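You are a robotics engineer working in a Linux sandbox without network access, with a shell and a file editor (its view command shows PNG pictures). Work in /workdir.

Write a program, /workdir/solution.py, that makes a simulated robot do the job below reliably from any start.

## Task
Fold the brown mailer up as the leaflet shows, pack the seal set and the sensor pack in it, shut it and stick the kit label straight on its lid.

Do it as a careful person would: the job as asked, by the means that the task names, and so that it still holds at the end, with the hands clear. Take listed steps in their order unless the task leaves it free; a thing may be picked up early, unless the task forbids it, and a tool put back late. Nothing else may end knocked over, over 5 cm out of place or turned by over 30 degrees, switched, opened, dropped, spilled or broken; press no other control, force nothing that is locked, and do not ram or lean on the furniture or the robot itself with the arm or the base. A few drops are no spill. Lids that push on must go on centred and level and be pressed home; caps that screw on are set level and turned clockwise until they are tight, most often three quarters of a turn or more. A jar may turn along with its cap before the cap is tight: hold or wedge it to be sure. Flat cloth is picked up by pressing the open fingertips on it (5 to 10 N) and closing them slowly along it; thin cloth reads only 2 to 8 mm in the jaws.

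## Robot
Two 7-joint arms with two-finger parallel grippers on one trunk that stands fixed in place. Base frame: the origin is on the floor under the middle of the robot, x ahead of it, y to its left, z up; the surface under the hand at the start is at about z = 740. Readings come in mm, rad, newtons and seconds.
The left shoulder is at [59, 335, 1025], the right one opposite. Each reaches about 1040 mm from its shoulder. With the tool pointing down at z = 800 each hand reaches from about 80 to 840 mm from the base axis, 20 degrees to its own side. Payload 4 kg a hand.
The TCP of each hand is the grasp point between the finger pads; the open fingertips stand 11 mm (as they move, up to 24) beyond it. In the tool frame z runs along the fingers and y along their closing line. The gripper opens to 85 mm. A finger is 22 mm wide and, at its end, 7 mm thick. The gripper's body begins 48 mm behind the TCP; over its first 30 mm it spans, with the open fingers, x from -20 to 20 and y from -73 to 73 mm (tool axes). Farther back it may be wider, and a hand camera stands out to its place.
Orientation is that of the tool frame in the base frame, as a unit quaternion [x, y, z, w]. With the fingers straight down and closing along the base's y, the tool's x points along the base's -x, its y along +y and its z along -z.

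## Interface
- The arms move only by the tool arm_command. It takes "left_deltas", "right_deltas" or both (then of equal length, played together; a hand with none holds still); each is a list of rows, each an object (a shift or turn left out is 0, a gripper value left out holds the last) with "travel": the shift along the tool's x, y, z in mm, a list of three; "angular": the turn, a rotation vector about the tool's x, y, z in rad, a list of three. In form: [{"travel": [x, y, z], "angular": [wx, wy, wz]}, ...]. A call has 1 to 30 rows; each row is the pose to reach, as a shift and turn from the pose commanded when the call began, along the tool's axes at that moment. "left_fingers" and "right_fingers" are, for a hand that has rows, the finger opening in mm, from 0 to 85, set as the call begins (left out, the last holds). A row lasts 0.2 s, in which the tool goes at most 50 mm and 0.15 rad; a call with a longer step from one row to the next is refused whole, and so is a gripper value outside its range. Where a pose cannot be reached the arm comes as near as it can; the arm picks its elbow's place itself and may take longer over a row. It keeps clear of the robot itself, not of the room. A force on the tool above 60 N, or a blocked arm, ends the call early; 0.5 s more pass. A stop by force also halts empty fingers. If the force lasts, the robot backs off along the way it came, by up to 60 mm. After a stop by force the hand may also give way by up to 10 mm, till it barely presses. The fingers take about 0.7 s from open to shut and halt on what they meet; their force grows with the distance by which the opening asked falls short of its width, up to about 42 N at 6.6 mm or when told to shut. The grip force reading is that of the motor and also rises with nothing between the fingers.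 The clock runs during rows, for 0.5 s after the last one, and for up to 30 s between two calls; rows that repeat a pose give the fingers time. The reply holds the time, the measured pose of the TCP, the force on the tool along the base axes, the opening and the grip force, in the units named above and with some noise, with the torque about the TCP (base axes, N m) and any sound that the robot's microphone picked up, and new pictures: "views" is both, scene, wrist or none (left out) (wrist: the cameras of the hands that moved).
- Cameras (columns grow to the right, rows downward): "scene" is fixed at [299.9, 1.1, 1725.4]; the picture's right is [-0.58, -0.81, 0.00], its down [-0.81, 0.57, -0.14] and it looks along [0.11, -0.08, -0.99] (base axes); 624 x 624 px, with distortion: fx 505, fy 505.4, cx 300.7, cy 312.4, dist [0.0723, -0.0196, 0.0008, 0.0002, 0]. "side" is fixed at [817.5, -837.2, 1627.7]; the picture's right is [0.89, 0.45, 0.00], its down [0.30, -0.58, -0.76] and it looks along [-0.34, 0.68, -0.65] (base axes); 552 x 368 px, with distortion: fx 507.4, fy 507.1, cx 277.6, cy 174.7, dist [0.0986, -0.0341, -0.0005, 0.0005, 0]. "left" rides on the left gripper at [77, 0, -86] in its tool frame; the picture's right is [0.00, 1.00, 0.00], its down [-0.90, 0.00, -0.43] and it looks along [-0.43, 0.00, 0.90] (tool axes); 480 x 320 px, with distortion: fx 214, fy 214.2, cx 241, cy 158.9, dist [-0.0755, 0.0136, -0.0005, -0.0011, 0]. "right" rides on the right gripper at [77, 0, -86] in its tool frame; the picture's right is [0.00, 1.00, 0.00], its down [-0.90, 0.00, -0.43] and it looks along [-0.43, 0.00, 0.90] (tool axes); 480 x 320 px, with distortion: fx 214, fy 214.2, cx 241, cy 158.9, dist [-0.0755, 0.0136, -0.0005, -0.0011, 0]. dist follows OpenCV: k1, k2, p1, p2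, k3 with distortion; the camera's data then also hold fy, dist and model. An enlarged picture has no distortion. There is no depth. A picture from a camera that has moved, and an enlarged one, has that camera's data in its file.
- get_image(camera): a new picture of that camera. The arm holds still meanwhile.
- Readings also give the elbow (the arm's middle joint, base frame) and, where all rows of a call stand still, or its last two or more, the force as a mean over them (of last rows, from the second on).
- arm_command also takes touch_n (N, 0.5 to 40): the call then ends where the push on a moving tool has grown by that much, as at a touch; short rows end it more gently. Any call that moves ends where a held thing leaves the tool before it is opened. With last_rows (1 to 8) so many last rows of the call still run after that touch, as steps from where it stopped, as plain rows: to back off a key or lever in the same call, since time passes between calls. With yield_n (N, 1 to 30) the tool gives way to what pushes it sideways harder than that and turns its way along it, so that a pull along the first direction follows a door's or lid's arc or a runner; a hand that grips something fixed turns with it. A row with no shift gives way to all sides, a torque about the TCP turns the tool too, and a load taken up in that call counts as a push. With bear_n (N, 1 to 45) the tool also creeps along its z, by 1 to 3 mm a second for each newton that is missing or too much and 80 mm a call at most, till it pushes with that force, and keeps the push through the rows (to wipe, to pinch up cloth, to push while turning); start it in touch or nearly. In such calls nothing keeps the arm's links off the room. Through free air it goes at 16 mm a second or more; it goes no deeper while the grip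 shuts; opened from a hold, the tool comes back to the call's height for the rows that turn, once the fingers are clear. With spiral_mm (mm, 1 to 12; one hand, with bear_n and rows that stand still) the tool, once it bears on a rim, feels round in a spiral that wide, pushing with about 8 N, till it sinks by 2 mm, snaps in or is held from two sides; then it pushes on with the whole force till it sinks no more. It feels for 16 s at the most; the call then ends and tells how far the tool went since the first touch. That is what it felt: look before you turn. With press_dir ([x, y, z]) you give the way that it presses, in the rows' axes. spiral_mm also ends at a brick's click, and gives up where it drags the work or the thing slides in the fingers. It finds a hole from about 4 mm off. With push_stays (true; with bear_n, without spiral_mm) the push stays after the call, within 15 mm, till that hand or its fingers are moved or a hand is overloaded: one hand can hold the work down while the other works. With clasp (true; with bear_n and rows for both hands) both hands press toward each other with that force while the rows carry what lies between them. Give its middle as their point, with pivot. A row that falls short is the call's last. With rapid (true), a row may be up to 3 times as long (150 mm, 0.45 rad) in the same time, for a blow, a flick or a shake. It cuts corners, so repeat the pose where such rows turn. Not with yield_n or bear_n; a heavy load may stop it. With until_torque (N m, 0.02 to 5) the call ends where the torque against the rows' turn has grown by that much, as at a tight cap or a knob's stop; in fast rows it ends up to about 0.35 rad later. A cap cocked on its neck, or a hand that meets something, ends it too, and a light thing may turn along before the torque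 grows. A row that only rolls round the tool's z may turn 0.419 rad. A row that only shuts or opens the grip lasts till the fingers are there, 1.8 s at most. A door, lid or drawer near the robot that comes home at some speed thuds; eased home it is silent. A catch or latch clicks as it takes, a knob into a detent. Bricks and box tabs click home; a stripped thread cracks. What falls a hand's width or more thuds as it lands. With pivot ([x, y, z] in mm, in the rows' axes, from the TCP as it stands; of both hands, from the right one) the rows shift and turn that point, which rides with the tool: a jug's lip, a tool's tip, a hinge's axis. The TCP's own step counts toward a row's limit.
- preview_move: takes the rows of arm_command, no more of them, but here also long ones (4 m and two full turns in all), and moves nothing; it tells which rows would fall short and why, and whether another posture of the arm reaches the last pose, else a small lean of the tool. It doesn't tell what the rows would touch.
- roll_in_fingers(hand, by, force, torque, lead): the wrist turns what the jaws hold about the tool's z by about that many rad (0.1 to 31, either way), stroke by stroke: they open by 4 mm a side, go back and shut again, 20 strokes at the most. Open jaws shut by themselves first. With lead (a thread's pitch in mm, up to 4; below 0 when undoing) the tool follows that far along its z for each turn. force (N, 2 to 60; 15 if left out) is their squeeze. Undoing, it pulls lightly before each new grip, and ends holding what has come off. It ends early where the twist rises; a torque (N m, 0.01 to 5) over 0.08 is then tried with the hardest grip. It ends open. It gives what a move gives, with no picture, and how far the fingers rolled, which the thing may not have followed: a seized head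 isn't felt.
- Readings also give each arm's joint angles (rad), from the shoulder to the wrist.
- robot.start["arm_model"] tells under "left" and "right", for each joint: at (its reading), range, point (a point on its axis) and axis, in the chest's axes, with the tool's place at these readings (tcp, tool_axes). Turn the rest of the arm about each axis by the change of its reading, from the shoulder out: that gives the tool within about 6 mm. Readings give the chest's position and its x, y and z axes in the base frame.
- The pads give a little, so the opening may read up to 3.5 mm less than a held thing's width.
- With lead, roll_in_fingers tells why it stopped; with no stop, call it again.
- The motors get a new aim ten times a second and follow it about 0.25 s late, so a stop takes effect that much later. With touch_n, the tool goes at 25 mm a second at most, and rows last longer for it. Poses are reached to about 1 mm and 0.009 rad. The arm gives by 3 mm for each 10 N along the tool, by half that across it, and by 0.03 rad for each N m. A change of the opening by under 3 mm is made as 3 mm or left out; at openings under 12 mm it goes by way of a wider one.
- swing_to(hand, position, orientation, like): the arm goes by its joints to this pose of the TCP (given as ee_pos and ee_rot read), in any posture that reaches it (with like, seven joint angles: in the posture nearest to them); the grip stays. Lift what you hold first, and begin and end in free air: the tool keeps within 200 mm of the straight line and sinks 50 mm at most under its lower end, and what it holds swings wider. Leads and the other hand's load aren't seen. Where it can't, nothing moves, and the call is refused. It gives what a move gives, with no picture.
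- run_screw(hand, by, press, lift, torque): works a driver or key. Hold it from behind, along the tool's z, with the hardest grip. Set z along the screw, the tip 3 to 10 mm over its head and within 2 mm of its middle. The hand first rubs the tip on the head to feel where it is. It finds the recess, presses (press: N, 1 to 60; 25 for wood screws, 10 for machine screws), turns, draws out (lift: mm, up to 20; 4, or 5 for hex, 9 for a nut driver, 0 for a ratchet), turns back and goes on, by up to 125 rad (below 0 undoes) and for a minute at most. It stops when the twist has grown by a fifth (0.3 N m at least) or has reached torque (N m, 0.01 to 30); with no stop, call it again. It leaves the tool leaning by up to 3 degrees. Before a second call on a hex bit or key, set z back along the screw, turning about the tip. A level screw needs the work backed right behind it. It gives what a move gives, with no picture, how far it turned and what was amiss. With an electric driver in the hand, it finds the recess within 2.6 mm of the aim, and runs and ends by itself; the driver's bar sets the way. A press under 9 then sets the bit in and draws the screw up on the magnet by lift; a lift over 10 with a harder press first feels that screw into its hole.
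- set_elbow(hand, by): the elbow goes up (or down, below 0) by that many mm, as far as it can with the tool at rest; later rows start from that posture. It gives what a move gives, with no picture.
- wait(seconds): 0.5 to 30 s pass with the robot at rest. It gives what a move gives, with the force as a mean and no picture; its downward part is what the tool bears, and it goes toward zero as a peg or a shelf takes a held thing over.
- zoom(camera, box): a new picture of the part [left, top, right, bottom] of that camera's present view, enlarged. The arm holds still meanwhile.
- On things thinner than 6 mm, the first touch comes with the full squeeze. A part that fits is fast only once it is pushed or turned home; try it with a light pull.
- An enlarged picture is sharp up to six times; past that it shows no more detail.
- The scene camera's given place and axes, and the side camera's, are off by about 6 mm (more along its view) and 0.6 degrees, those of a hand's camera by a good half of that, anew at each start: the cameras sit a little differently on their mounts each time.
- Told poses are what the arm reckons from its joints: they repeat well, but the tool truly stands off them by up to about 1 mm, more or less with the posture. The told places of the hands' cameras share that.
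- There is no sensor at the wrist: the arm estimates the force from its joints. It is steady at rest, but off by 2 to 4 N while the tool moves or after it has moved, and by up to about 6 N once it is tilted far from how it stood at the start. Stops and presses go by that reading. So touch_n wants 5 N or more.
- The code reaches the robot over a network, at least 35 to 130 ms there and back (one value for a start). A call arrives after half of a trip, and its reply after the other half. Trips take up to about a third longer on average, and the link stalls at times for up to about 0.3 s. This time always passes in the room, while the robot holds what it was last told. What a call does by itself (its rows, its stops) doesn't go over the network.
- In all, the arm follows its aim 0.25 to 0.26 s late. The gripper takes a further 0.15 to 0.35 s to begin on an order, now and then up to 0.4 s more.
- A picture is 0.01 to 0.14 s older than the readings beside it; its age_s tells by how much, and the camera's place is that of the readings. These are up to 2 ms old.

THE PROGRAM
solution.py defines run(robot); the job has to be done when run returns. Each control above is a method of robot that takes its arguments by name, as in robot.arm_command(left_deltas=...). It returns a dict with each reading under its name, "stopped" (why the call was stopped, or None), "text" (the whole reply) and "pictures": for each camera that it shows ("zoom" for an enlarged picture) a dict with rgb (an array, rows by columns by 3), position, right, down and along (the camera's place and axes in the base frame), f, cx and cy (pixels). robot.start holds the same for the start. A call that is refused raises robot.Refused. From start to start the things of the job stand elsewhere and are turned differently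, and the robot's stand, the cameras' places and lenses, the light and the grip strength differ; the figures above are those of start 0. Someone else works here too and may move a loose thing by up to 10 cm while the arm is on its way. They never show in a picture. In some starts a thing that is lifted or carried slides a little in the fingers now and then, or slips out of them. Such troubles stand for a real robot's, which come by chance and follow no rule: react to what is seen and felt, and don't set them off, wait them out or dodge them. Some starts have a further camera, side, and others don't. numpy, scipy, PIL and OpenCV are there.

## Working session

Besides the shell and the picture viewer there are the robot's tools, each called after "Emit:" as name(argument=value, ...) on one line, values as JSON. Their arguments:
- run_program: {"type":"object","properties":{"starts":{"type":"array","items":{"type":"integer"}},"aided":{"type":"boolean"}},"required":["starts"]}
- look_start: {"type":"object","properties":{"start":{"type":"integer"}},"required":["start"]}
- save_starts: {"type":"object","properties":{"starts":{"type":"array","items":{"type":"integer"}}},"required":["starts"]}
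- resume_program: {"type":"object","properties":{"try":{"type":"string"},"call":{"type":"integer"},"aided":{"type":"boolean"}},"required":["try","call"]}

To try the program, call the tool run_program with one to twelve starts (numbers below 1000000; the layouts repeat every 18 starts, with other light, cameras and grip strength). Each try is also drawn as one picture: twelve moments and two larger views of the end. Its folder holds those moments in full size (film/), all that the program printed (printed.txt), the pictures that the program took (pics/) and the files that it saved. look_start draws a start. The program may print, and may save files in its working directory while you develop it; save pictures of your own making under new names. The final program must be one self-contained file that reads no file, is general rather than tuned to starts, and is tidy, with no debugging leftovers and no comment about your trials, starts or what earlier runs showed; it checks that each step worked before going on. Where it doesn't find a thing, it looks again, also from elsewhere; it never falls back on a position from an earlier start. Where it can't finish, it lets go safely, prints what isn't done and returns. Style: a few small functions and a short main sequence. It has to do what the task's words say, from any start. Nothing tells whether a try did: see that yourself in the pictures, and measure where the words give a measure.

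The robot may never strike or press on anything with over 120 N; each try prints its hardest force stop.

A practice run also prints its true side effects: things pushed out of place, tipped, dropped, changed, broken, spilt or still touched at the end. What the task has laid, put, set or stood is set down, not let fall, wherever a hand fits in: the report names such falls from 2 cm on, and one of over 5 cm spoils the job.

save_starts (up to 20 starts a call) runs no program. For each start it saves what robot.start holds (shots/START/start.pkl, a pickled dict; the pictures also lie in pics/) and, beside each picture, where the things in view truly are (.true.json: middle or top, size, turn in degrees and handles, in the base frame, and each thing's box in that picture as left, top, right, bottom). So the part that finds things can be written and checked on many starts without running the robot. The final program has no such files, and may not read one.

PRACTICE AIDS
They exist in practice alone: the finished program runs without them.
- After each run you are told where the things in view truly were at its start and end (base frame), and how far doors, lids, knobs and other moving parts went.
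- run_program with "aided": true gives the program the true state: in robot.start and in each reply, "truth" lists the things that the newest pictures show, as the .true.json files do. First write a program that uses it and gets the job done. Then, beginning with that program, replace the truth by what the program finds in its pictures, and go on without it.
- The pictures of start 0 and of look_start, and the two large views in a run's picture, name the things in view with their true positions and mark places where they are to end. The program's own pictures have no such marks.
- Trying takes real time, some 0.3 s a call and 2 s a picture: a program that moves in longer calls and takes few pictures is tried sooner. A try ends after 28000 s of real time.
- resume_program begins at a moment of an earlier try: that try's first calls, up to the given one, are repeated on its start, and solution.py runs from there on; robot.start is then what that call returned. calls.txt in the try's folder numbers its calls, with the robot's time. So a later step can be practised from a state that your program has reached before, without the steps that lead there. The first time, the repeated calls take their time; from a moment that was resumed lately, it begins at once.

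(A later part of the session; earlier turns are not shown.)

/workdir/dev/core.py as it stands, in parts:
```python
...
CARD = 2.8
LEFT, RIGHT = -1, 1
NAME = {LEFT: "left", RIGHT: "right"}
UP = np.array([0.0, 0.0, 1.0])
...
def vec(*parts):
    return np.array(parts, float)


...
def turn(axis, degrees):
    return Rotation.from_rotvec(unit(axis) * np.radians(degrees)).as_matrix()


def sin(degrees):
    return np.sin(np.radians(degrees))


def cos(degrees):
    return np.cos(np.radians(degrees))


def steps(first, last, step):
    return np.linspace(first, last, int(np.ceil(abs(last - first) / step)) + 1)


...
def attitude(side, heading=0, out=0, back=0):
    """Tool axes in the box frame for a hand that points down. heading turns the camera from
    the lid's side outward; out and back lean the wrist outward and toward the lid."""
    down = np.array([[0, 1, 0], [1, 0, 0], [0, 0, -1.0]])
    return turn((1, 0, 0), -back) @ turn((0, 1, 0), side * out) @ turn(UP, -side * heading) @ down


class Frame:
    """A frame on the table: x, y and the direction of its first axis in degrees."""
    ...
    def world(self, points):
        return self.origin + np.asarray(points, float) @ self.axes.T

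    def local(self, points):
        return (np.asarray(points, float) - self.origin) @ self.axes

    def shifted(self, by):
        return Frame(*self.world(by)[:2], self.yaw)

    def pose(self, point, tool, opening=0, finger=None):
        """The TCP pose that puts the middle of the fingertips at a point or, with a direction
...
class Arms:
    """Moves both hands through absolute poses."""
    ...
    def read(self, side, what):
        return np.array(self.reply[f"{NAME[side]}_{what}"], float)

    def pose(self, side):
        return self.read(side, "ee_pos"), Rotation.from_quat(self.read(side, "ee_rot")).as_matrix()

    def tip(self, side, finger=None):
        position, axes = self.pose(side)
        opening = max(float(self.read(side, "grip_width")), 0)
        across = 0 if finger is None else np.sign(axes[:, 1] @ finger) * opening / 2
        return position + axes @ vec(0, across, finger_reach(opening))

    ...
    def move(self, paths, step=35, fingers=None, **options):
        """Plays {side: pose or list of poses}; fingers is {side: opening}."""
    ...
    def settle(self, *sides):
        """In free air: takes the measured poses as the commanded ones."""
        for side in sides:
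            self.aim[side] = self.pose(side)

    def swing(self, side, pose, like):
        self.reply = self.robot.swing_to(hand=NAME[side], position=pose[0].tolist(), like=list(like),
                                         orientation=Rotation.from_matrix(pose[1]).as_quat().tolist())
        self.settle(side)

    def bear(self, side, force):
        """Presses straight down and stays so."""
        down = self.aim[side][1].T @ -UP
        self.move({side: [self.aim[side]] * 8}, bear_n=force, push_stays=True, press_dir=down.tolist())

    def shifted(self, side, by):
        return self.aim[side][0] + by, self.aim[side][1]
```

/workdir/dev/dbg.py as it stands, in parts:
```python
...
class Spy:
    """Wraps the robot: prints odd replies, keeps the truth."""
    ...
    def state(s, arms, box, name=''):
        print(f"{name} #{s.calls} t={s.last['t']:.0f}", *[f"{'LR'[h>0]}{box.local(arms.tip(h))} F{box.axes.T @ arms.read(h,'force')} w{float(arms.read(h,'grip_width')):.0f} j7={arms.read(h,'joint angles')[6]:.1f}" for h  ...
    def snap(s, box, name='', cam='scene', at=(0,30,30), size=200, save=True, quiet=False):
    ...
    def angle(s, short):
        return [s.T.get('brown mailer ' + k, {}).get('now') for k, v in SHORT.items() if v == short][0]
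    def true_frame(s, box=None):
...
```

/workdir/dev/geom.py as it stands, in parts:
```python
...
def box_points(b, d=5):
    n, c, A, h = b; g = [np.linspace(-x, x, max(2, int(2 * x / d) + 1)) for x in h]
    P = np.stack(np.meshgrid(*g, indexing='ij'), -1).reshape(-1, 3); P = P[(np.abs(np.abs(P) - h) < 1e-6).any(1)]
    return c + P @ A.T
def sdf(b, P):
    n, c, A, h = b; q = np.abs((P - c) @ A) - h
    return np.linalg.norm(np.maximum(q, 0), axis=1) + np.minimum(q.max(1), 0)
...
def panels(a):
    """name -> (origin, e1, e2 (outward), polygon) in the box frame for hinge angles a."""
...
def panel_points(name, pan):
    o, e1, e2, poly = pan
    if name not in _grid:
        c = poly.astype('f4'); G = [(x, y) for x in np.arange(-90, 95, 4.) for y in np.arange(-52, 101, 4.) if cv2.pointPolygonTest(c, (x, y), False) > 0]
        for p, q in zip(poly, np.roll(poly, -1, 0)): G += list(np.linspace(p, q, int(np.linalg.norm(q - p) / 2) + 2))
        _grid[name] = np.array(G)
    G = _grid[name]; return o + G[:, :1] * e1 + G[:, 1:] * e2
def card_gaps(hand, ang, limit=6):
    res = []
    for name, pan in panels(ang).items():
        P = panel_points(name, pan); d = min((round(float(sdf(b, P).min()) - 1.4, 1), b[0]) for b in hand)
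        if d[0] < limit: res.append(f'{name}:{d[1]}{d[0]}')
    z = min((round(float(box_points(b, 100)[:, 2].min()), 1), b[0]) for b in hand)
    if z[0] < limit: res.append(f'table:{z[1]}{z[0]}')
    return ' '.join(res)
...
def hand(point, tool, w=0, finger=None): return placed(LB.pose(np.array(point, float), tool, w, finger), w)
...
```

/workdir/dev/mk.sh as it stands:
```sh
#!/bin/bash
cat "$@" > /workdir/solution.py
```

View /workdir/tmp/top.png

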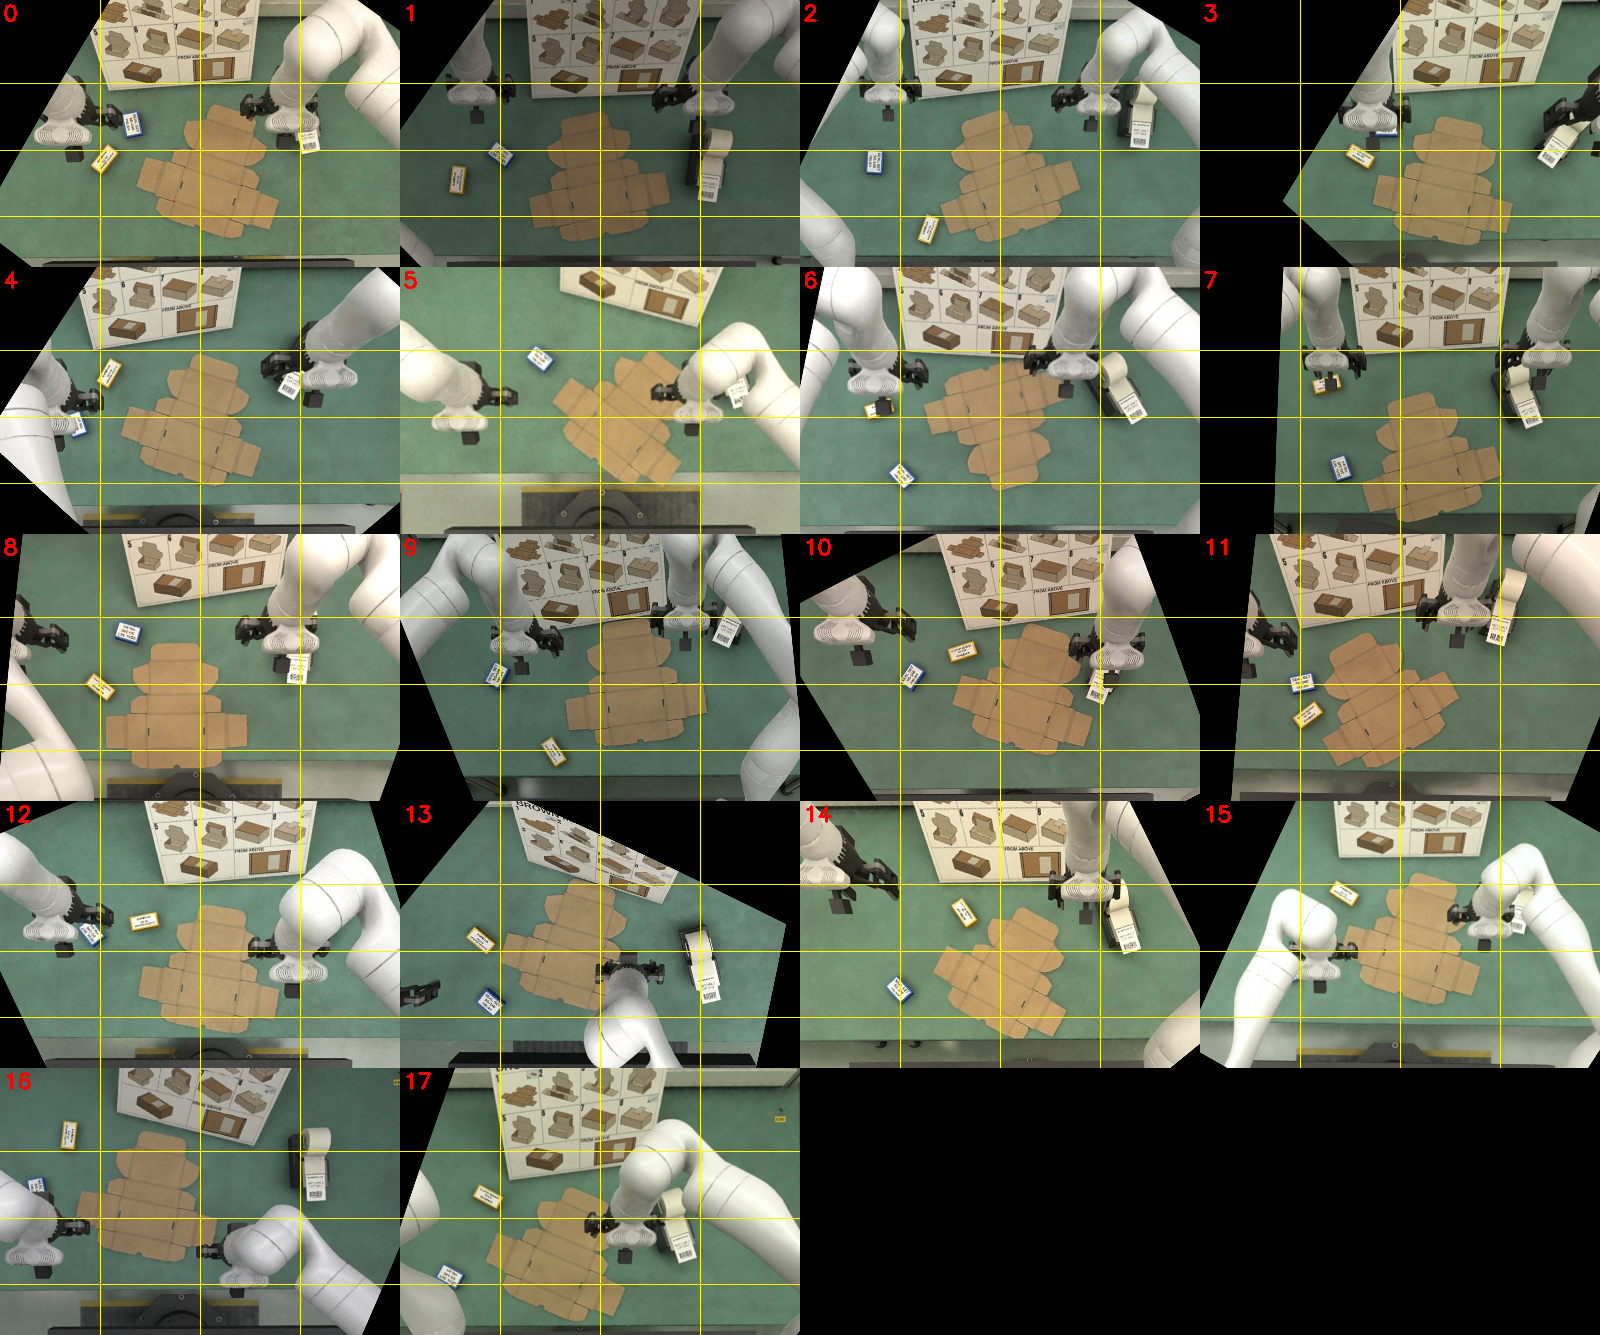

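```bash
cd /workdir/dev; cat > fold.py <<'E'
U, V = vec(1, 0, 0), vec(0, 1, 0)
FRONT, BACK = vec(0, -51.5, 0), vec(0, 51.5, 0)
READY = [0, 0.4, 0, 1.7, 0, 1.1, 0]
AHEAD = Frame(0, 0, -90)

def get_ready(arms):
    """Both hands beside the work, high up, with the wrists in the middle of their range."""
    ready = {side: AHEAD.pose(vec(side * 300, 450, 290), attitude(side)) for side in NAME}
    arms.move({side: (ready[side][0], arms.aim[side][1]) for side in NAME}, fingers={LEFT: 0, RIGHT: 0})
    for side in NAME:
        arms.swing(side, ready[side], READY)

def arc(hinge, outward, radius, angle):
    return hinge + radius * (outward * cos(angle) + UP * sin(angle))

def lowest(tool, opening=0):
    """How far the lowest corner of the fingertips is under their middle."""
    return 11 * abs(tool[2, 0]) + (opening / 2 + 7) * abs(tool[2, 1])

def hold_down(arms, box, side, point, tool, opening=0, force=30):
    point = point + lowest(tool, opening) * UP
    arms.move({side: box.pose(point + 30 * UP, tool, opening)}, fingers={side: opening})
    arms.move({side: box.pose(point + (CARD + 0.5) * UP, tool, opening)}, step=10)
    arms.bear(side, force)
    return box.world(point)

def rise(arms, *sides, by=60):
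    arms.move({side: arms.shifted(side, by * UP) for side in sides})

def slid(arms, box, side, held):
    """The box frame, moved along with the hand that holds it down."""
    return box.shifted((arms.tip(side) - held) @ box.axes)

def drag(arms, box, goal):
    pivot = vec(0, 60, 0)
    a, b, by = box.world(pivot), goal.world(pivot), goal.yaw - box.yaw
    def both(share, z):
        frame = Frame(*(a + share * (b - a))[:2], -90 + by * (share - 0.5))
        return {s: frame.pose(vec(s * 72, 0, z + lowest(attitude(s, 0, 18))), attitude(s, 0, 18)) for s in NAME}
    arms.move(both(0, 140)); arms.move(both(0, 12)); arms.move(both(0, -1), step=4)
    path = [both(k, -1) for k in steps(0, 1, 0.05)]
    arms.move({s: [p[s] for p in path] for s in NAME}, step=15)
    arms.move(both(1, 10), step=4); arms.move(both(1, 120))

def fold_front(arms, box, g):
    tool = attitude(RIGHT, 90, 0, -14); z0 = 7 * sin(14) - 1
    P = lambda p: box.pose(p, tool, 30, -V)
    hold = attitude(LEFT, 0, 25, 10)
    arms.move({RIGHT: [P(vec(70, -118, 100)), P(vec(25, -118, 30))], LEFT: box.pose(vec(-20, 24, 100), hold)}, fingers={RIGHT: 30})
    held = hold_down(arms, box, LEFT, vec(5, 24, 0), hold); g.state(arms, box, 'hold')
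    box = slid(arms, box, LEFT, held); held = arms.tip(LEFT)
    arms.move({RIGHT: P(vec(25, -116, z0 + 4))})
    h = FRONT + vec(25, 0, z0)
    arms.move({RIGHT: [P(vec(25, -116, z0)), P(arc(h, -V, 40, 0))]}, step=3); g.state(arms, box, 'edge')
    arms.move({RIGHT: [P(arc(h, -V, 40, a)) for a in steps(4, 64, 5)]}); g.state(arms, box, 'lift')
    g.snap(box, 'lift', save=False)
    arms.move({RIGHT: P(vec(25, -110, 45))})
    box = slid(arms, box, LEFT, held); g.snap(box, 'free', save=False)
    tool = attitude(RIGHT, 90, 10, -25); h = FRONT + vec(50, 0, 1.4)
    P = lambda p: box.pose(p, tool, 0, -V)
    arms.move({RIGHT: [P(vec(50, -128, 45)), P(vec(50, -122, 7))]}, fingers={RIGHT: 0})
    path = [arc(h, -V, np.interp(a, (20, 90), (48, 44)), a) for a in steps(20, 150, 7)]
    arms.move({RIGHT: [P(vec(50, -108, 7))] + [P(p) for p in path]}, step=8); g.state(arms, box, '150'); g.snap(box, save=False)
    for a in (160, 170):
        arms.move({RIGHT: P(arc(h, -V, 44, a))}, step=4); g.state(arms, box, f'{a}')
        g.snap(box, f'{a}', save=a == 170)
    arms.move({RIGHT: [P(arc(h, -V, 44, a)) for a in steps(160, 50, 12)] + [P(vec(50, -95, 100))]})
    box = slid(arms, box, LEFT, held)
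    rise(arms, LEFT, by=110); g.snap(box, 'free')
    return box

def fold_back(arms, box, g):
    hold = attitude(LEFT, 90, 20, 0)
    tool = attitude(RIGHT, 90, 0, 6); z0 = 7 * sin(6) - 1
    P = lambda p: box.pose(p, tool, 60, V)
    arms.move({LEFT: box.pose(vec(-165, 0, 100), hold, 75), RIGHT: [P(vec(60, 100, 110)), P(vec(-30, 268, 60)), P(vec(-30, 268, z0 + 6))]}, fingers={LEFT: 75, RIGHT: 60})
    held = hold_down(arms, box, LEFT, vec(-165, 0, 0), hold, 75); g.state(arms, box, 'hold')
    box = slid(arms, box, LEFT, held); held = arms.tip(LEFT)
    h = BACK + vec(-30, 0, z0)
    arms.move({RIGHT: [P(vec(-30, 268, z0)), P(arc(h, V, 199, 0))]}, step=3); g.state(arms, box, 'edge')
    for a0, a1 in ((0, 15), (15, 35), (35, 60)):
        arms.move({RIGHT: [P(arc(h, V, 199, a)) for a in steps(a0, a1, 2.5)]}); g.state(arms, box, f'lift {a1}')
        g.snap(box, f'lid {a1}', save=a1 == 35)
    arms.move({RIGHT: P(arc(h, V, 235, 55))}); g.snap(box, 'free')
    return box
E
cat > m1.py <<'E'
def run(robot):
    g = Spy(robot); arms = Arms(g); box = g.true_frame()
    get_ready(arms)
    goal = Frame(390, 20, -90); drag(arms, box, goal); box = g.true_frame(goal); print(box.x, box.y, box.yaw, '#', g.calls)
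    box = fold_front(arms, box, g); print('#', g.calls)
    box = fold_back(arms, g.true_frame(box), g)
E
./mk.sh core.py dbg.py fold.py m1.py
```

```text
(no output)
```

Emit:
run_program(starts=[15], aided=true)

```text
start 15: the program ran to its end; ended at 83 s after 45 calls; force stops 0; side effects: sk box left inner is still touched; picture: runs/015_start15/film.png
truly, at the start (base frame, mm): brown mailer middle [472.0, -23.0, 741.0], turned -107.0 degrees; seal set middle [433.0, 320.0, 748.0], turned -65.0 degrees; brown mailer inside top [476.0, -24.0, 743.0], turned -107.0 degrees; sensor pack middle [667.0, 178.0, 748.0], turned 58.0 degrees; kit label middle [580.0, -322.0, 815.0], turned -102.0 degrees; brown mailer right back ear middle [517.0, -148.0, 741.0], turned to 0.0 degrees (shut 90.0, open 0.0); brown mailer right lid wing middle [597.0, -161.0, 741.0], turned to 0.0 degrees (shut 90.0, open 0.0); brown mailer right outer wall middle [439.0, -135.0, 741.0], turned to -0.0 degrees (shut 90.0, open 0.0); brown mailer right wall top middle [430.0, -165.0, 741.0], turned to -0.0 degrees (shut 90.0, open 0.0); brown mailer right inner wall middle [421.0, -195.0, 741.0], turned to -0.0 degrees (shut 90.0, open 0.0); brown mailer back wall middle [549.0, -45.0, 741.0], turned to -0.0 degrees (shut 90.0, open 0.0); brown mailer lid middle [624.0, -68.0, 741.0], turned to -0.0 degrees (shut 90.0, open 0.0); brown mailer right front ear middle [367.0, -103.0, 741.0], turned to -0.0 degrees (shut 90.0, open 0.0); label dispenser middle [663.0, -340.0, 797.0], turned -102.0 degrees; brown mailer tuck flap middle [696.0, -89.0, 741.0], turned to -0.0 degrees (shut 90.0, open 0.0); brown mailer front wall middle [396.0, 0.0, 741.0],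 turned to 0.0 degrees (shut 90.0, open 0.0)
truly, at the end (base frame, mm): brown mailer middle [422.0, 11.0, 742.0], turned -94.0 degrees; seal set middle [433.0, 320.0, 748.0], turned -65.0 degrees; brown mailer inside top [426.0, 11.0, 743.0], turned -94.0 degrees; sensor pack middle [667.0, 178.0, 748.0], turned 58.0 degrees; kit label middle [580.0, -322.0, 815.0], turned -102.0 degrees; brown mailer left inner wall middle [435.0, 191.0, 741.0], turned to 1.1 degrees (shut 90.0, open 0.0); brown mailer left wall top middle [433.0, 160.0, 741.0], turned to -0.3 degrees (shut 90.0, open 0.0); brown mailer left outer wall middle [431.0, 128.0, 742.0], turned to -1.0 degrees (shut 90.0, open 0.0); brown mailer left front ear middle [362.0, 119.0, 768.0], turned to -36.6 degrees (shut 90.0, open 0.0); brown mailer left back ear middle [508.0, 112.0, 743.0], turned to 1.4 degrees (shut 90.0, open 0.0); brown mailer left lid wing middle [587.0, 97.0, 745.0], turned to 0.0 degrees (shut 90.0, open 0.0); brown mailer front wall middle [367.0, 15.0, 770.0], turned to 83.8 degrees (shut 90.0, open 0.0); brown mailer back wall middle [502.0, 5.0, 742.0], turned to -0.1 degrees (shut 90.0, open 0.0); brown mailer lid middle [580.0, -1.0, 744.0], turned to 2.9 degrees (shut 90.0, open 0.0); brown mailer tuck flap middle [654.0, -6.0, 748.0], turned to 0.2 degrees (shut 90.0, open 0.0); brown mailer right lid wing middle [573.0, -98.0, 744.0], turned to 0.0 degrees (shut 90.0, open 0.0)
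truly, parts that move: brown mailer right back ear turns from 90 (shut) to 0 (open) degrees: 0 at the start, 0 to 0.3 on the way, 0.3 at the end; brown mailer right lid wing turns from 90 (shut) to 0 (open) degrees: 0 at the start, 0 to 0.1 on the way, 0 at the end; brown mailer right outer wall turns from 90 (shut) to 0 (open) degrees: -0 at the start, -0 to 0.1 on the way, 0 at the end; brown mailer right wall top turns from 90 (shut) to 0 (open) degrees: -0 at the start, -0 to -0 on the way, -0 at the end; brown mailer right inner wall turns from 90 (shut) to 0 (open) degrees: -0 at the start, -0 to -0 on the way, -0 at the end; brown mailer back wall turns from 90 (shut) to 0 (open) degrees: -0 at the start, -0.1 to 7.3 on the way, -0.1 at the end; brown mailer lid turns from 90 (shut) to 0 (open) degrees: -0 at the start, -0.2 to 8.8 on the way, 2.9 at the end; brown mailer right front ear turns from 90 (shut) to 0 (open) degrees: -0 at the start, -77 to -0 on the way, -36.6 at the end
415.6992176548252 13.63043339262032 -96.15497749321091 # 11
hold #15 t=42 L[ 3.5 26.1  4.2] F[-5.9 -7.2 29. ] w0 j7=0.0 R[  25.6 -102.9   32.1] F[ 0.   0.7 -0.5] w30 j7=-2.4
edge #17 t=45 L[ 6.  30.7  4. ] F[-2.3  1.7 26.8] w0 j7=0.0 R[ 25.9 -86.5   4.4] F[  1.5 -15.4   4.9] w32 j7=-2.3
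lift #18 t=48 L[ 6.2 34.3  4.1] F[-1.   4.8 29.6] w0 j7=0.0 R[ 27.  -67.2  42.8] F[  6.3 -21.2  12.1] w32 j7=-2.3
  [-1 lift] base[3.  8.4 1. ] dyaw1 tilt0 F=43
  [-1 free] base[ 1.9 -1.9  1. ] dyaw1 tilt0 F=16
150 #23 t=56 L[ 4.5 25.6  3.9] F[-2.7  5.7 28.5] w0 j7=0.0 R[ 49.5 -17.7  27.6] F[ -0.2 -11.   14.2] w0 j7=-2.3
  [-1 ] base[2.6 1.2 1. ] dyaw2 tilt0 F=144 lfe=-17 rfe=-17
160 #25 t=57 L[ 4.5 25.6  3.9] F[-2.7  5.7 28.6] w0 j7=0.0 R[ 49.7 -14.9  24.1] F[  1.3 -11.5  20.7] w0 j7=-2.3
  [-1 160] base[2.6 1.2 1. ] dyaw2 tilt0 F=150 lfe=-38 rfe=-38
170 #27 t=58 L[ 4.5 25.6  3.9] F[-2.7  5.8 28.4] w0 j7=0.0 R[ 49.4 -11.5  16.9] F[  1.4 -10.   22.4] w0 j7=-2.3
  [0 170] base[2.6 1.2 1. ] dyaw2 tilt0 F=161 lfe=-77 rfe=-77
  [1 free] base[  1.6 -16.7   2. ] dyaw2 tilt0 F=84 lfe=-37 rfe=-37
# 31
hold #36 t=72 L[-164.8    1.     5.5] F[-0.2 -2.3 30.7] w78 j7=-0.9 R[-30.2 239.8   9.3] F[ 0.8  2.1 -0.6] w60 j7=-2.1
edge #37 t=74 L[-164.9   -0.2    5.4] F[-0.1 -2.5 31.7] w78 j7=-0.9 R[-27.9 225.8   3.8] F[ 0.3  8.6 -0.6] w61 j7=-2.0
lift 15 #38 t=76 L[-164.9   -0.3    5.5] F[-0.1 -2.5 32. ] w79 j7=-0.9 R[-28.3 218.1  55.2] F[1.7 7.  0.2] w61 j7=-2.0
  [1 lid 15] base[ 0.1 -2.2  2. ] dyaw-0 tilt0 F=84 B=7 lid=9 tuck=3 lfe=-37
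lift 35 #40 t=79 L[-164.9   -0.3    5.5] F[-0.3 -2.5 31.5] w79 j7=-0.9 R[-29.7 185.5 117.2] F[-0.2  1.6  1. ] w60 j7=-2.0
  [2 lid 35] base[ 0.1 -2.2  2. ] dyaw-0 tilt0 F=84 lid=3 lfe=-37
lift 60 #42 t=82 L[-164.9   -0.3    5.5] F[-0.2 -2.3 31.3] w79 j7=-0.9 R[-29.8 121.9 174.7] F[ 1.3  1.2 -0.3] w60 j7=-2.0
  [2 lid 60] base[ 0.1 -2.2  2. ] dyaw-0 tilt0 F=84 lid=3 lfe=-37
  [3 free] base[ 0.1 -2.2  2. ] dyaw-0 tilt0 F=84 lid=3 lfe=-37
```

```bash
cd /workdir/dev; python3 - <<'E'
s=open('fold.py').read()
s=s[:s.index('def slid(')]+'''
def drag(arms, box, goal, g):
    pivot = vec(0, 60, 0)
    a, b, by = box.world(pivot), goal.world(pivot), goal.yaw - box.yaw
    def both(share, z):
        frame = Frame(*(a + share * (b - a))[:2], -90 + by * (share - 0.5))
        return {s: frame.pose(vec(s * 72, 0, z + lowest(attitude(s, 0, 18))), attitude(s, 0, 18)) for s in NAME}
    arms.move(both(0, 140)); arms.move(both(0, 12)); arms.move(both(0, -5), step=4); g.state(arms, box, 'drag')
    for k0, k1 in ((0, 0.5), (0.5, 1)):
        path = [both(k, -5) for k in steps(k0, k1, 0.05)]
        arms.move({s: [p[s] for p in path] for s in NAME}, step=15); g.state(arms, box, 'drag'); g.snap(goal, save=False)
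    arms.move(both(1, 10), step=4); arms.move(both(1, 120))

def edge_lift(arms, box, side, heading, lean, opening, edge, outward, length, bite, angle, g):
    """Bites a panel's flat edge with one fingertip and swings it up about its crease."""
    tool = turn(np.cross(UP, outward), lean) @ attitude(side, heading)
    at = lambda point: box.pose(point, tool, opening, outward)
    edge = edge + (7 * sin(lean) - 1) * UP
    arms.move({side: [at(edge + 10 * outward + 70 * UP), at(edge + 10 * outward + 5 * UP)]}, fingers={side: opening})
    arms.move({side: [at(edge + 9 * outward), at(edge - bite * outward)]}, step=3); g.state(arms, box, 'edge')
    felt = (box.local(arms.tip(side, box.axes @ outward)) - edge) @ outward; print('felt', felt)
    hinge = edge + (felt - length) * outward
    arms.move({side: [at(arc(hinge, outward, length - 0.75 * bite, a)) for a in steps(0, angle, 4)]}); g.state(arms, box, 'lift')
    g.snap(box, 'lift', save=False)
    arms.move({side: [at(arc(hinge, outward, length + 22, angle - 8)), at(arc(hinge, outward, length + 22, angle - 8) + 25 * UP)]})
    g.snap(box, 'free', save=False)

def fold_front(arms, box, g):
    hold = attitude(LEFT, 0, 25, 10)
    arms.move({RIGHT: box.pose(vec(70, -100, 110), attitude(RIGHT, 90)), LEFT: box.pose(vec(-20, 24, 100), hold)})
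    held = hold_down(arms, box, LEFT, vec(5, 24, 0), hold); g.state(arms, box, 'hold')
    now = lambda: box.shifted((arms.tip(LEFT) - held) @ box.axes)
    edge_lift(arms, now(), RIGHT, 90, 14, 30, vec(25, -107.6, 0), -V, 56, 15, 56, g)
    tool = attitude(RIGHT, 90, 10, -25); h = FRONT + vec(50, 0, 1.4); frame = now()
    P = lambda p: frame.pose(p, tool, 0, -V)
    arms.move({RIGHT: [P(vec(50, -128, 45)), P(vec(50, -122, 7))]}, fingers={RIGHT: 0})
    path = [arc(h, -V, np.interp(a, (20, 90), (48, 44)), a) for a in steps(20, 170, 7)]
    arms.move({RIGHT: [P(vec(50, -108, 7))] + [P(p) for p in path]}, step=8); g.state(arms, box, '170'); g.snap(frame, save=False)
    arms.move({RIGHT: [P(arc(h, -V, 44, a)) for a in steps(160, 50, 12)] + [P(vec(50, -95, 100))]})
    frame = now()
    rise(arms, LEFT, by=110); g.snap(frame, 'free')
    return frame

def fold_back(arms, box, g):
    hold = attitude(LEFT, 90, 20, 0)
    arms.move({LEFT: box.pose(vec(-165, 0, 100), hold, 75), RIGHT: box.pose(vec(40, 100, 110), attitude(RIGHT, 90))}, fingers={LEFT: 75, RIGHT: 60})
    held = hold_down(arms, box, LEFT, vec(-165, 0, 0), hold, 75); g.state(arms, box, 'hold')
    now = lambda: box.shifted((arms.tip(LEFT) - held) @ box.axes)
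    for k in range(3):
        edge_lift(arms, now(), RIGHT, 90, 6, 60, vec(-20, 258, 0), V, 206.5, 7, 90, g)
        if g.angle('B') > 20: break
        arms.move({RIGHT: box.pose(vec(-20, 240, 120), attitude(RIGHT, 90))})
    g.snap(now(), 'free')
    return now()
'''
open('fold.py','w').write(s)
E
sed -i 's/drag(arms, box, goal)/drag(arms, box, goal, g)/' m1.py; ./mk.sh core.py dbg.py fold.py m1.py
```

```text
(no output)
```

Emit:
run_program(starts=[15], aided=true)

```text
start 15: the program ran to its end; ended at 96 s after 49 calls; force stops 0; side effects: sk box left inner is still touched; picture: runs/016_start15/film.png
truly, at the start (base frame, mm): brown mailer middle [472.0, -23.0, 741.0], turned -107.0 degrees; seal set middle [433.0, 320.0, 748.0], turned -65.0 degrees; brown mailer inside top [476.0, -24.0, 743.0], turned -107.0 degrees; sensor pack middle [667.0, 178.0, 748.0], turned 58.0 degrees; kit label middle [580.0, -322.0, 815.0], turned -102.0 degrees; brown mailer right back ear middle [517.0, -148.0, 741.0], turned to 0.0 degrees (shut 90.0, open 0.0); brown mailer right lid wing middle [597.0, -161.0, 741.0], turned to 0.0 degrees (shut 90.0, open 0.0); brown mailer right outer wall middle [439.0, -135.0, 741.0], turned to -0.0 degrees (shut 90.0, open 0.0); brown mailer right wall top middle [430.0, -165.0, 741.0], turned to -0.0 degrees (shut 90.0, open 0.0); brown mailer right inner wall middle [421.0, -195.0, 741.0], turned to -0.0 degrees (shut 90.0, open 0.0); brown mailer back wall middle [549.0, -45.0, 741.0], turned to -0.0 degrees (shut 90.0, open 0.0); brown mailer lid middle [624.0, -68.0, 741.0], turned to -0.0 degrees (shut 90.0, open 0.0); brown mailer right front ear middle [367.0, -103.0, 741.0], turned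 to -0.0 degrees (shut 90.0, open 0.0); label dispenser middle [663.0, -340.0, 797.0], turned -102.0 degrees; brown mailer tuck flap middle [696.0, -89.0, 741.0], turned to -0.0 degrees (shut 90.0, open 0.0); brown mailer front wall middle [396.0, 0.0, 741.0], turned to 0.0 degrees (shut 90.0, open 0.0)
truly, at the end (base frame, mm): brown mailer middle [411.0, 14.0, 742.0], turned -94.0 degrees; seal set middle [433.0, 320.0, 748.0], turned -65.0 degrees; brown mailer inside top [415.0, 13.0, 743.0], turned -94.0 degrees; sensor pack middle [667.0, 178.0, 748.0], turned 58.0 degrees; kit label middle [580.0, -322.0, 815.0], turned -102.0 degrees; brown mailer left inner wall middle [424.0, 193.0, 741.0], turned to 1.0 degrees (shut 90.0, open 0.0); brown mailer left wall top middle [422.0, 162.0, 741.0], turned to -0.8 degrees (shut 90.0, open 0.0); brown mailer left outer wall middle [419.0, 130.0, 742.0], turned to -0.2 degrees (shut 90.0, open 0.0); brown mailer left front ear middle [350.0, 122.0, 766.0], turned to -34.9 degrees (shut 90.0, open 0.0); brown mailer left back ear middle [494.0, 115.0, 754.0], turned to 1.2 degrees (shut 90.0, open 0.0); brown mailer left lid wing middle [562.0, 100.0, 794.0], turned to 0.1 degrees (shut 90.0, open 0.0); brown mailer front wall middle [355.0, 18.0, 769.0], turned to 80.6 degrees (shut 90.0, open 0.0); brown mailer back wall middle [488.0, 8.0, 754.0], turned to 25.6 degrees (shut 90.0, open 0.0); brown mailer lid middle [555.0, 3.0, 794.0], turned to 8.0 degrees (shut 90.0, open 0.0); brown mailer tuck flap middle [617.0, -1.0, 836.0], turned to 1.1 degrees (shut 90.0, open 0.0); brown mailer right lid wing middle [548.0, -94.0, 794.0], turned to 0.3 degrees (shut 90.0, open 0.0)
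truly, parts that move: brown mailer right back ear turns from 90 (shut) to 0 (open) degrees: 0 at the start, 0 to 0.8 on the way, 0.7 at the end; brown mailer right lid wing turns from 90 (shut) to 0 (open) degrees: 0 at the start, 0 to 0.3 on the way, 0.3 at the end; brown mailer right outer wall turns from 90 (shut) to 0 (open) degrees: -0 at the start, -0.5 to 0.5 on the way, -0.5 at the end; brown mailer right wall top turns from 90 (shut) to 0 (open) degrees: -0 at the start, -0 to -0 on the way, -0 at the end; brown mailer right inner wall turns from 90 (shut) to 0 (open) degrees: -0 at the start, -0 to -0 on the way, -0 at the end; brown mailer back wall turns from 90 (shut) to 0 (open) degrees: -0 at the start, -1.4 to 72.9 on the way, 25.6 at the end; brown mailer lid turns from 90 (shut) to 0 (open) degrees: -0 at the start, -0.2 to 22.7 on the way, 8 at the end; brown mailer right front ear turns from 90 (shut) to 0 (open) degrees: -0 at the start, -49 to -0 on the way, -34.9 at the end
drag #6 t=26 L[-70.9  49.2   3.1] F[-1.  -4.5 10.1] w0 j7=-0.1 R[72.1 71.4  3.1] F[ 3.  -1.5 13.3] w0 j7=-0.1
drag #7 t=28 L[-86.3  -3.8   3.4] F[-0.5  0.5  8.7] w0 j7=-0.1 R[52.6 41.4  3.1] F[ 1.8  5.8 12.7] w0 j7=-0.0
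  [-1 ] base[26. 54.  1.] dyaw-10 tilt0 
drag #10 t=32 L[-100.1  -60.     3.6] F[-0.1  2.7  9.7] w0 j7=-0.1 R[31.7  5.1  3.3] F[ 2.3  7.  13.9] w0 j7=-0.0
  [-1 ] base[ 6. 22.  1.] dyaw-5 tilt0 
408.42321342166855 15.863180611552561 -94.96002205883441 # 14
hold #18 t=42 L[ 4.7 23.9  4.3] F[-7.  -7.7 28.9] w0 j7=0.0 R[ 70.6 -99.4 108.4] F[ 0.7  0.1 -0.5] w0 j7=-2.3
edge #20 t=46 L[ 6.3 29.1  4.3] F[-3.5 -2.  28.6] w0 j7=0.0 R[ 26.3 -86.3   4.7] F[  0.3 -12.6   4.6] w32 j7=-2.5
felt -5.945149386814393
lift #21 t=50 L[ 6.7 32.4  3.9] F[-2.6  2.8 29.3] w0 j7=0.0 R[ 27.7 -67.2  41.6] F[  5.  -17.9   9.7] w32 j7=-2.4
  [-1 lift] base[2.4 9.9 1. ] dyaw1 tilt0 F=41
  [-1 free] base[2.4 9.9 1. ] dyaw1 tilt0 F=16
170 #26 t=59 L[ 6.  34.   3.8] F[-2.5  3.6 28.8] w0 j7=0.0 R[51.1 -5.4 21.3] F[  4.2 -14.4  32.4] w0 j7=-2.4
  [-1 ] base[0.6 2.4 1. ] dyaw2 tilt0 F=154 lfe=-49 rfe=-49
  [0 free] base[ 0.4 -4.2  2. ] dyaw2 tilt0 F=81 lfe=-35 rfe=-35
# 30
hold #35 t=71 L[-164.3   -0.2    5.6] F[-0.9 -2.8 30.8] w79 j7=-0.8 R[ 41.   99.9 113.9] F[ 0.5  1.6 -0.9] w60 j7=-1.9
edge #37 t=75 L[-165.    -0.2    5.6] F[-1.2 -3.2 32. ] w79 j7=-0.8 R[-16.8 226.5   3.3] F[0.4 9.4 2.2] w62 j7=-2.0
felt -0.8673875872119652
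lift #38 t=81 L[-165.    -0.5    5.5] F[-1.4 -3.6 30.5] w79 j7=-0.8 R[-19.4  21.4 201.8] F[ 1.   1.1 -0.9] w60 j7=-2.1
  [0 lift] base[-0.6 -1.6  3. ] dyaw-1 tilt0 F=81 lid=4 lfe=-35 rfe=-35
  [0 free] base[-0.6 -1.6  3. ] dyaw-1 tilt0 F=81 lid=4 lfe=-35 rfe=-35
edge #44 t=90 L[-164.9   -0.2    5.5] F[-1.9 -3.8 30. ] w79 j7=-0.8 R[-17.6 225.9   3.6] F[1.9 7.1 1.2] w60 j7=-2.0
felt -1.9958774814311937
lift #45 t=95 L[-165.1   -0.3    5.2] F[-1.9 -3.8 30. ] w79 j7=-0.8 R[-20.   20.3 202.6] F[-0.3  3.1 -1.1] w60 j7=-2.1
  [0 lift] base[-0.5 -2.2  2. ] dyaw-1 tilt0 F=81 B=73 lid=22 tuck=5 lfe=-35
  [0 free] base[-0.5 -2.2  2. ] dyaw-1 tilt0 F=81 B=26 lid=8 lfe=-35
  [1 free] base[-0.4 -1.9  2. ] dyaw-1 tilt0 F=81 B=26 lid=8 lfe=-35
```

```bash
cd /workdir/dev; cat > c3.py <<'E'
from geom import *
import itertools
ang = {'F':82,'B':84,'rfe':88,'lfe':88,'rbe':165}
pan = panels(ang)
P = np.vstack([panel_points(n, pan[n]) for n in ('F','rfe','B','lid','rW','tuck','rbe')]); lab = np.concatenate([[n]*len(panel_points(n, pan[n])) for n in ('F','rfe','B','lid','rW','tuck','rbe')])
keep = P[:,0] > -20; P = P[keep]; lab = lab[keep]
o, e1, e2, _ = pan['rbe']; n = np.cross(e1, e2); n *= -np.sign(n[1])
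res = []
for w, hd, out, back in itertools.product((0,), range(-90, 136, 15), (0, 15, 25, 35, 45, 55), (-45,-35,-25,-15,0)):
    tool = attitude(RIGHT, hd, out, back)
    for s in (28,):
        c = o + e1 * 12 + e2 * s
        H = hand(c, tool, w); pads = np.vstack([box_points(b, 100) for b in H if b[0] in ('pad','finger')])
        c = c + n * (1.4 - ((pads - c) @ n).min()); k = ((pads - c) @ n).argmin()
        H = hand(c, tool, w); pads = np.vstack([box_points(b, 100) for b in H if b[0] in ('pad','finger')])
        c = c + UP * (5 - pads[:,2].min()); H = hand(c, tool, w)
        pads = np.vstack([box_points(b, 100) for b in H if b[0] in ('pad','finger')]); touch = pads[((pads - c) @ n).argmin()]
        g = min((round(float(d.min()),1), b[0], lab[d.argmin()]) for b in H if b[0] not in ('pad','finger') for d in [sdf(b, P) - 1.4])
        z = min(box_points(b,100)[:,2].min() for b in H if b[0] not in ('pad','finger'))
        res.append((min(g[0], z-3), g[1], str(g[2]), hd, out, back, c.round(), touch.round()))
for out in (15, 25, 35, 45, 55):
    for r in sorted([r for r in res if r[4] == out], key=lambda r: -r[0])[:4]: print(r)
E
python3 c3.py
```

```text
(6.1, 'camera', 'lid', -30, 15, -25, array([61., 34., 10.]), array([62., 46., 16.]))
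(5.6, 'inner', 'rfe', -45, 15, -25, array([61., 34., 11.]), array([58., 45., 17.]))
(5.6, 'inner', 'rfe', 135, 15, -25, array([61., 34., 11.]), array([58., 45., 17.]))
(3.2, 'inner', 'rfe', -60, 15, -25, array([61., 34., 11.]), array([55., 44., 18.]))
(3.6, 'camera', 'rW', 30, 25, -15, array([61., 33.,  9.]), array([61., 45., 12.]))
(3.0, 'inner', 'rfe', -30, 25, -25, array([61., 34., 12.]), array([62., 46., 17.]))
(2.0, 'coupler', 'rW', 135, 25, -15, array([61., 33., 11.]), array([59., 45., 15.]))
(1.0, 'inner', 'rfe', -45, 25, -25, array([61., 34., 11.]), array([58., 45., 18.]))
(8.0, 'inner', 'rbe', 15, 35, -15, array([61., 33., 10.]), array([58., 45., 16.]))
(7.2, 'inner', 'rbe', 30, 35, -15, array([61., 33., 10.]), array([61., 45., 14.]))
(6.3, 'coupler', 'rfe', 135, 35, -15, array([61., 33., 13.]), array([59., 45., 18.]))
(5.4, 'camera', 'rW', 15, 35, -25, array([61., 35., 12.]), array([58., 45., 20.]))
(10.1, 'inner', 'rbe', 0, 45, -15, array([61., 34., 13.]), array([66., 46., 11.]))
(10.0, 'inner', 'rfe', 15, 45, -25, array([61., 35., 13.]), array([58., 45., 21.]))
(8.5, 'inner', 'rfe', 30, 45, -25, array([61., 34., 11.]), array([61., 46., 17.]))
(8.0, 'inner', 'rbe', 15, 45, -15, array([61., 34., 11.]), array([58., 45., 17.]))
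(np.float64(9.707004023626027), 'inner', 'B', -15, 55, -15, array([61., 33., 15.]), array([64., 46., 15.]))
(7.2, 'follower', 'rfe', -60, 55, -15, array([61., 34., 15.]), array([66., 47., 23.]))
(7.0, 'follower', 'rfe', -75, 55, -15, array([61., 35., 14.]), array([64., 47., 25.]))
(6.4, 'inner', 'rbe', -30, 55, 0, array([62., 32., 14.]), array([62., 45., 14.]))
```

```bash
cd /workdir/dev; cat > c4.py <<'E'
from geom import *
def path(end, side=1):
    for u, d, z, out, back in ((112,-48,12,50,8),(112,-20,12,50,5),(112,0,12,50,0),(108,28,12,48,0),(85,32,12,46,0),(62,32,12,45,0),(60,22,12,45,-10),(60,15,12,45,-15)):
        yield vec(side*u, end*(51.5-d), z), attitude(side, 0, out, back*end)
for end, key, other in ((-1,'rfe',{'rbe':-35}),(-1,'rfe',{'rbe':88}),(1,'rbe',{'rfe':-35}),(1,'rbe',{'rfe':88})):
    print(key, other)
    for p, t in path(end):
        print('  ', p, card_gaps(hand(p, t), {'F':82,'B':83,'lid':3,key:179,**other}, 12))
E
python3 c4.py
```

```text
rfe {'rbe': -35}
   [112.  -99.5  12. ] table:finger5.2
   [112.  -71.5  12. ] rO:pad8.4 table:finger5.6
   [112.  -51.5  12. ] rO:finger3.4 table:finger6.2
   [108.  -23.5  12. ] rO:pad4.0 table:finger6.7
   [ 85.  -19.5  12. ] base:pad4.5 rO:finger4.5 table:pad7.0
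   [ 62.  -19.5  12. ] base:pad4.3 rW:camera5.3 rO:finger11.5 table:pad7.1
   [ 60.  -29.5  12. ] base:pad2.6 F:pad10.1 rfe:pad9.5 rW:camera10.9 table:pad5.2
   [ 60.  -36.5  12. ] base:pad1.9 F:pad3.0 rfe:pad2.9 rO:finger11.5 table:pad4.4
rfe {'rbe': 88}
   [112.  -99.5  12. ] table:finger5.2
   [112.  -71.5  12. ] rO:pad8.4 table:finger5.6
   [112.  -51.5  12. ] rO:finger3.4 table:finger6.2
   [108.  -23.5  12. ] rO:pad4.0 table:finger6.7
   [ 85.  -19.5  12. ] base:pad4.5 rO:finger4.5 table:pad7.0
   [ 62.  -19.5  12. ] base:pad4.3 rbe:inner8.5 rW:camera5.3 rO:finger11.5 table:pad7.1
   [ 60.  -29.5  12. ] base:pad2.6 F:pad10.1 rfe:pad9.5 rW:camera10.9 table:pad5.2
   [ 60.  -36.5  12. ] base:pad1.9 F:pad3.0 rfe:pad2.9 rO:finger11.5 table:pad4.4
rbe {'rfe': -35}
   [112.   99.5  12. ] table:finger5.2
   [112.   71.5  12. ] rW:coupler10.3 rO:pad8.4 table:finger5.6
   [112.   51.5  12. ] rW:coupler9.7 rO:finger3.4 table:finger6.2
   [108.   23.5  12. ] rO:pad4.0 table:finger6.7
   [85.  19.5 12. ] base:pad4.5 rO:finger4.5 table:pad7.0
   [62.  19.5 12. ] base:pad4.3 rW:base10.3 rO:finger11.5 table:pad7.1
   [60.  29.5 12. ] base:pad2.6 B:pad9.9 rbe:pad9.4 table:pad5.2
   [60.  36.5 12. ] base:pad1.9 B:pad2.9 rbe:pad2.8 rO:finger11.5 table:pad4.4
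rbe {'rfe': 88}
   [112.   99.5  12. ] table:finger5.2
   [112.   71.5  12. ] rW:coupler10.3 rO:pad8.4 table:finger5.6
   [112.   51.5  12. ] rW:coupler9.7 rO:finger3.4 table:finger6.2
   [108.   23.5  12. ] rO:pad4.0 table:finger6.7
   [85.  19.5 12. ] base:pad4.5 rO:finger4.5 table:pad7.0
   [62.  19.5 12. ] base:pad4.3 rfe:inner9.1 rW:base10.3 rO:finger11.5 table:pad7.1
   [60.  29.5 12. ] base:pad2.6 B:pad9.9 rbe:pad9.4 table:pad5.2
   [60.  36.5 12. ] base:pad1.9 B:pad2.9 rbe:pad2.8 rO:finger11.5 table:pad4.4
```

```bash
cd /workdir/dev; python3 - <<'E'
s=open('fold.py').read()
s=s.replace('''    arms.move({side: arms.shifted(side, by * UP) for side in sides})
''','''    arms.move({side: arms.shifted(side, by * UP) for side in sides})
    arms.settle(*sides)
''')
s+='''
def overfold_back(arms, box, g):
    hinge = BACK + vec(-20, 0, 1.4)
    def at(angle, radius):
        tool = attitude(RIGHT, 90, 0, np.interp(angle, (35, 95), (0, 25)))
        return box.pose(arc(hinge, V, radius, angle) + np.interp(angle, (100, 150), (10, 0)) * V, tool)
    way = [at(a, np.interp(a, (100, 110, 120, 135, 150), (186, 150, 100, 60, 45))) for a in steps(15, 168, 3)]
    arms.move({RIGHT: [at(60, 240), at(35, 235), at(15, 222)]}, fingers={RIGHT: 0})
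    for a, b in ((0, 26), (26, 36), (36, 46), (46, 99)):
        arms.move({RIGHT: way[a:b]}, step=15); g.state(arms, box, f'back {15+3*b}'); g.snap(box, 'back', save=b > 40)
    arms.move({RIGHT: way[:14:-2] + [at(65, 240)]}); g.snap(box, 'free')

def fold_ear(arms, box, side, end, g):
    def at(u, inside, back, z=14):
        return box.pose(vec(side * u, end * (51.5 - inside), z), attitude(side, 0, 50, end * back))
    arms.move({side: [at(190, -50, 8, 130), at(150, -50, 8, 46), at(112, -50, 8)]}, fingers={side: 0})
    arms.move({side: [at(112, 0, 0), at(108, 26, 0)]}, step=12); g.snap(box, 'ear', save=False)
    arms.move({side: [at(85, 32, 0), at(62, 32, 0)]}, step=12); g.snap(box, 'ear', save=False)
    arms.move({side: [at(60, 22, -10), at(60, 12, -15)]}, step=6); g.state(arms, box, 'ear'); g.snap(box, 'ear')
    arms.move({side: [at(60, 24, -8), at(62, 34, 0), at(62, 52 + 6 * end, 0, 20), at(135, 52 + 6 * end, 0, 80), at(190, 52, 0, 130)]}); g.snap(box, 'free', save=False)
'''
open('fold.py','w').write(s)
E
cat > m2.py <<'E'
def run(robot):
    g = Spy(robot); arms = Arms(g); box = g.true_frame(Frame(410, 14, -94))
    overfold_back(arms, box, g); box = g.true_frame(box); print('#', g.calls)
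    arms.move({RIGHT: [box.pose(vec(190, 110, 220), attitude(RIGHT, 45, 25))]})
    fold_ear(arms, box, RIGHT, 1, g); box = g.true_frame(box)
    fold_ear(arms, box, RIGHT, -1, g); g.snap(box, 'end'); g.snap(box, 'end', 'side')
E
./mk.sh core.py dbg.py fold.py m2.py; tail -3 ../runs/016_start15/calls.txt
```

```text
47 96.2 s arm_command
48 96.2 s zoom
49 96.3 s zoom
```

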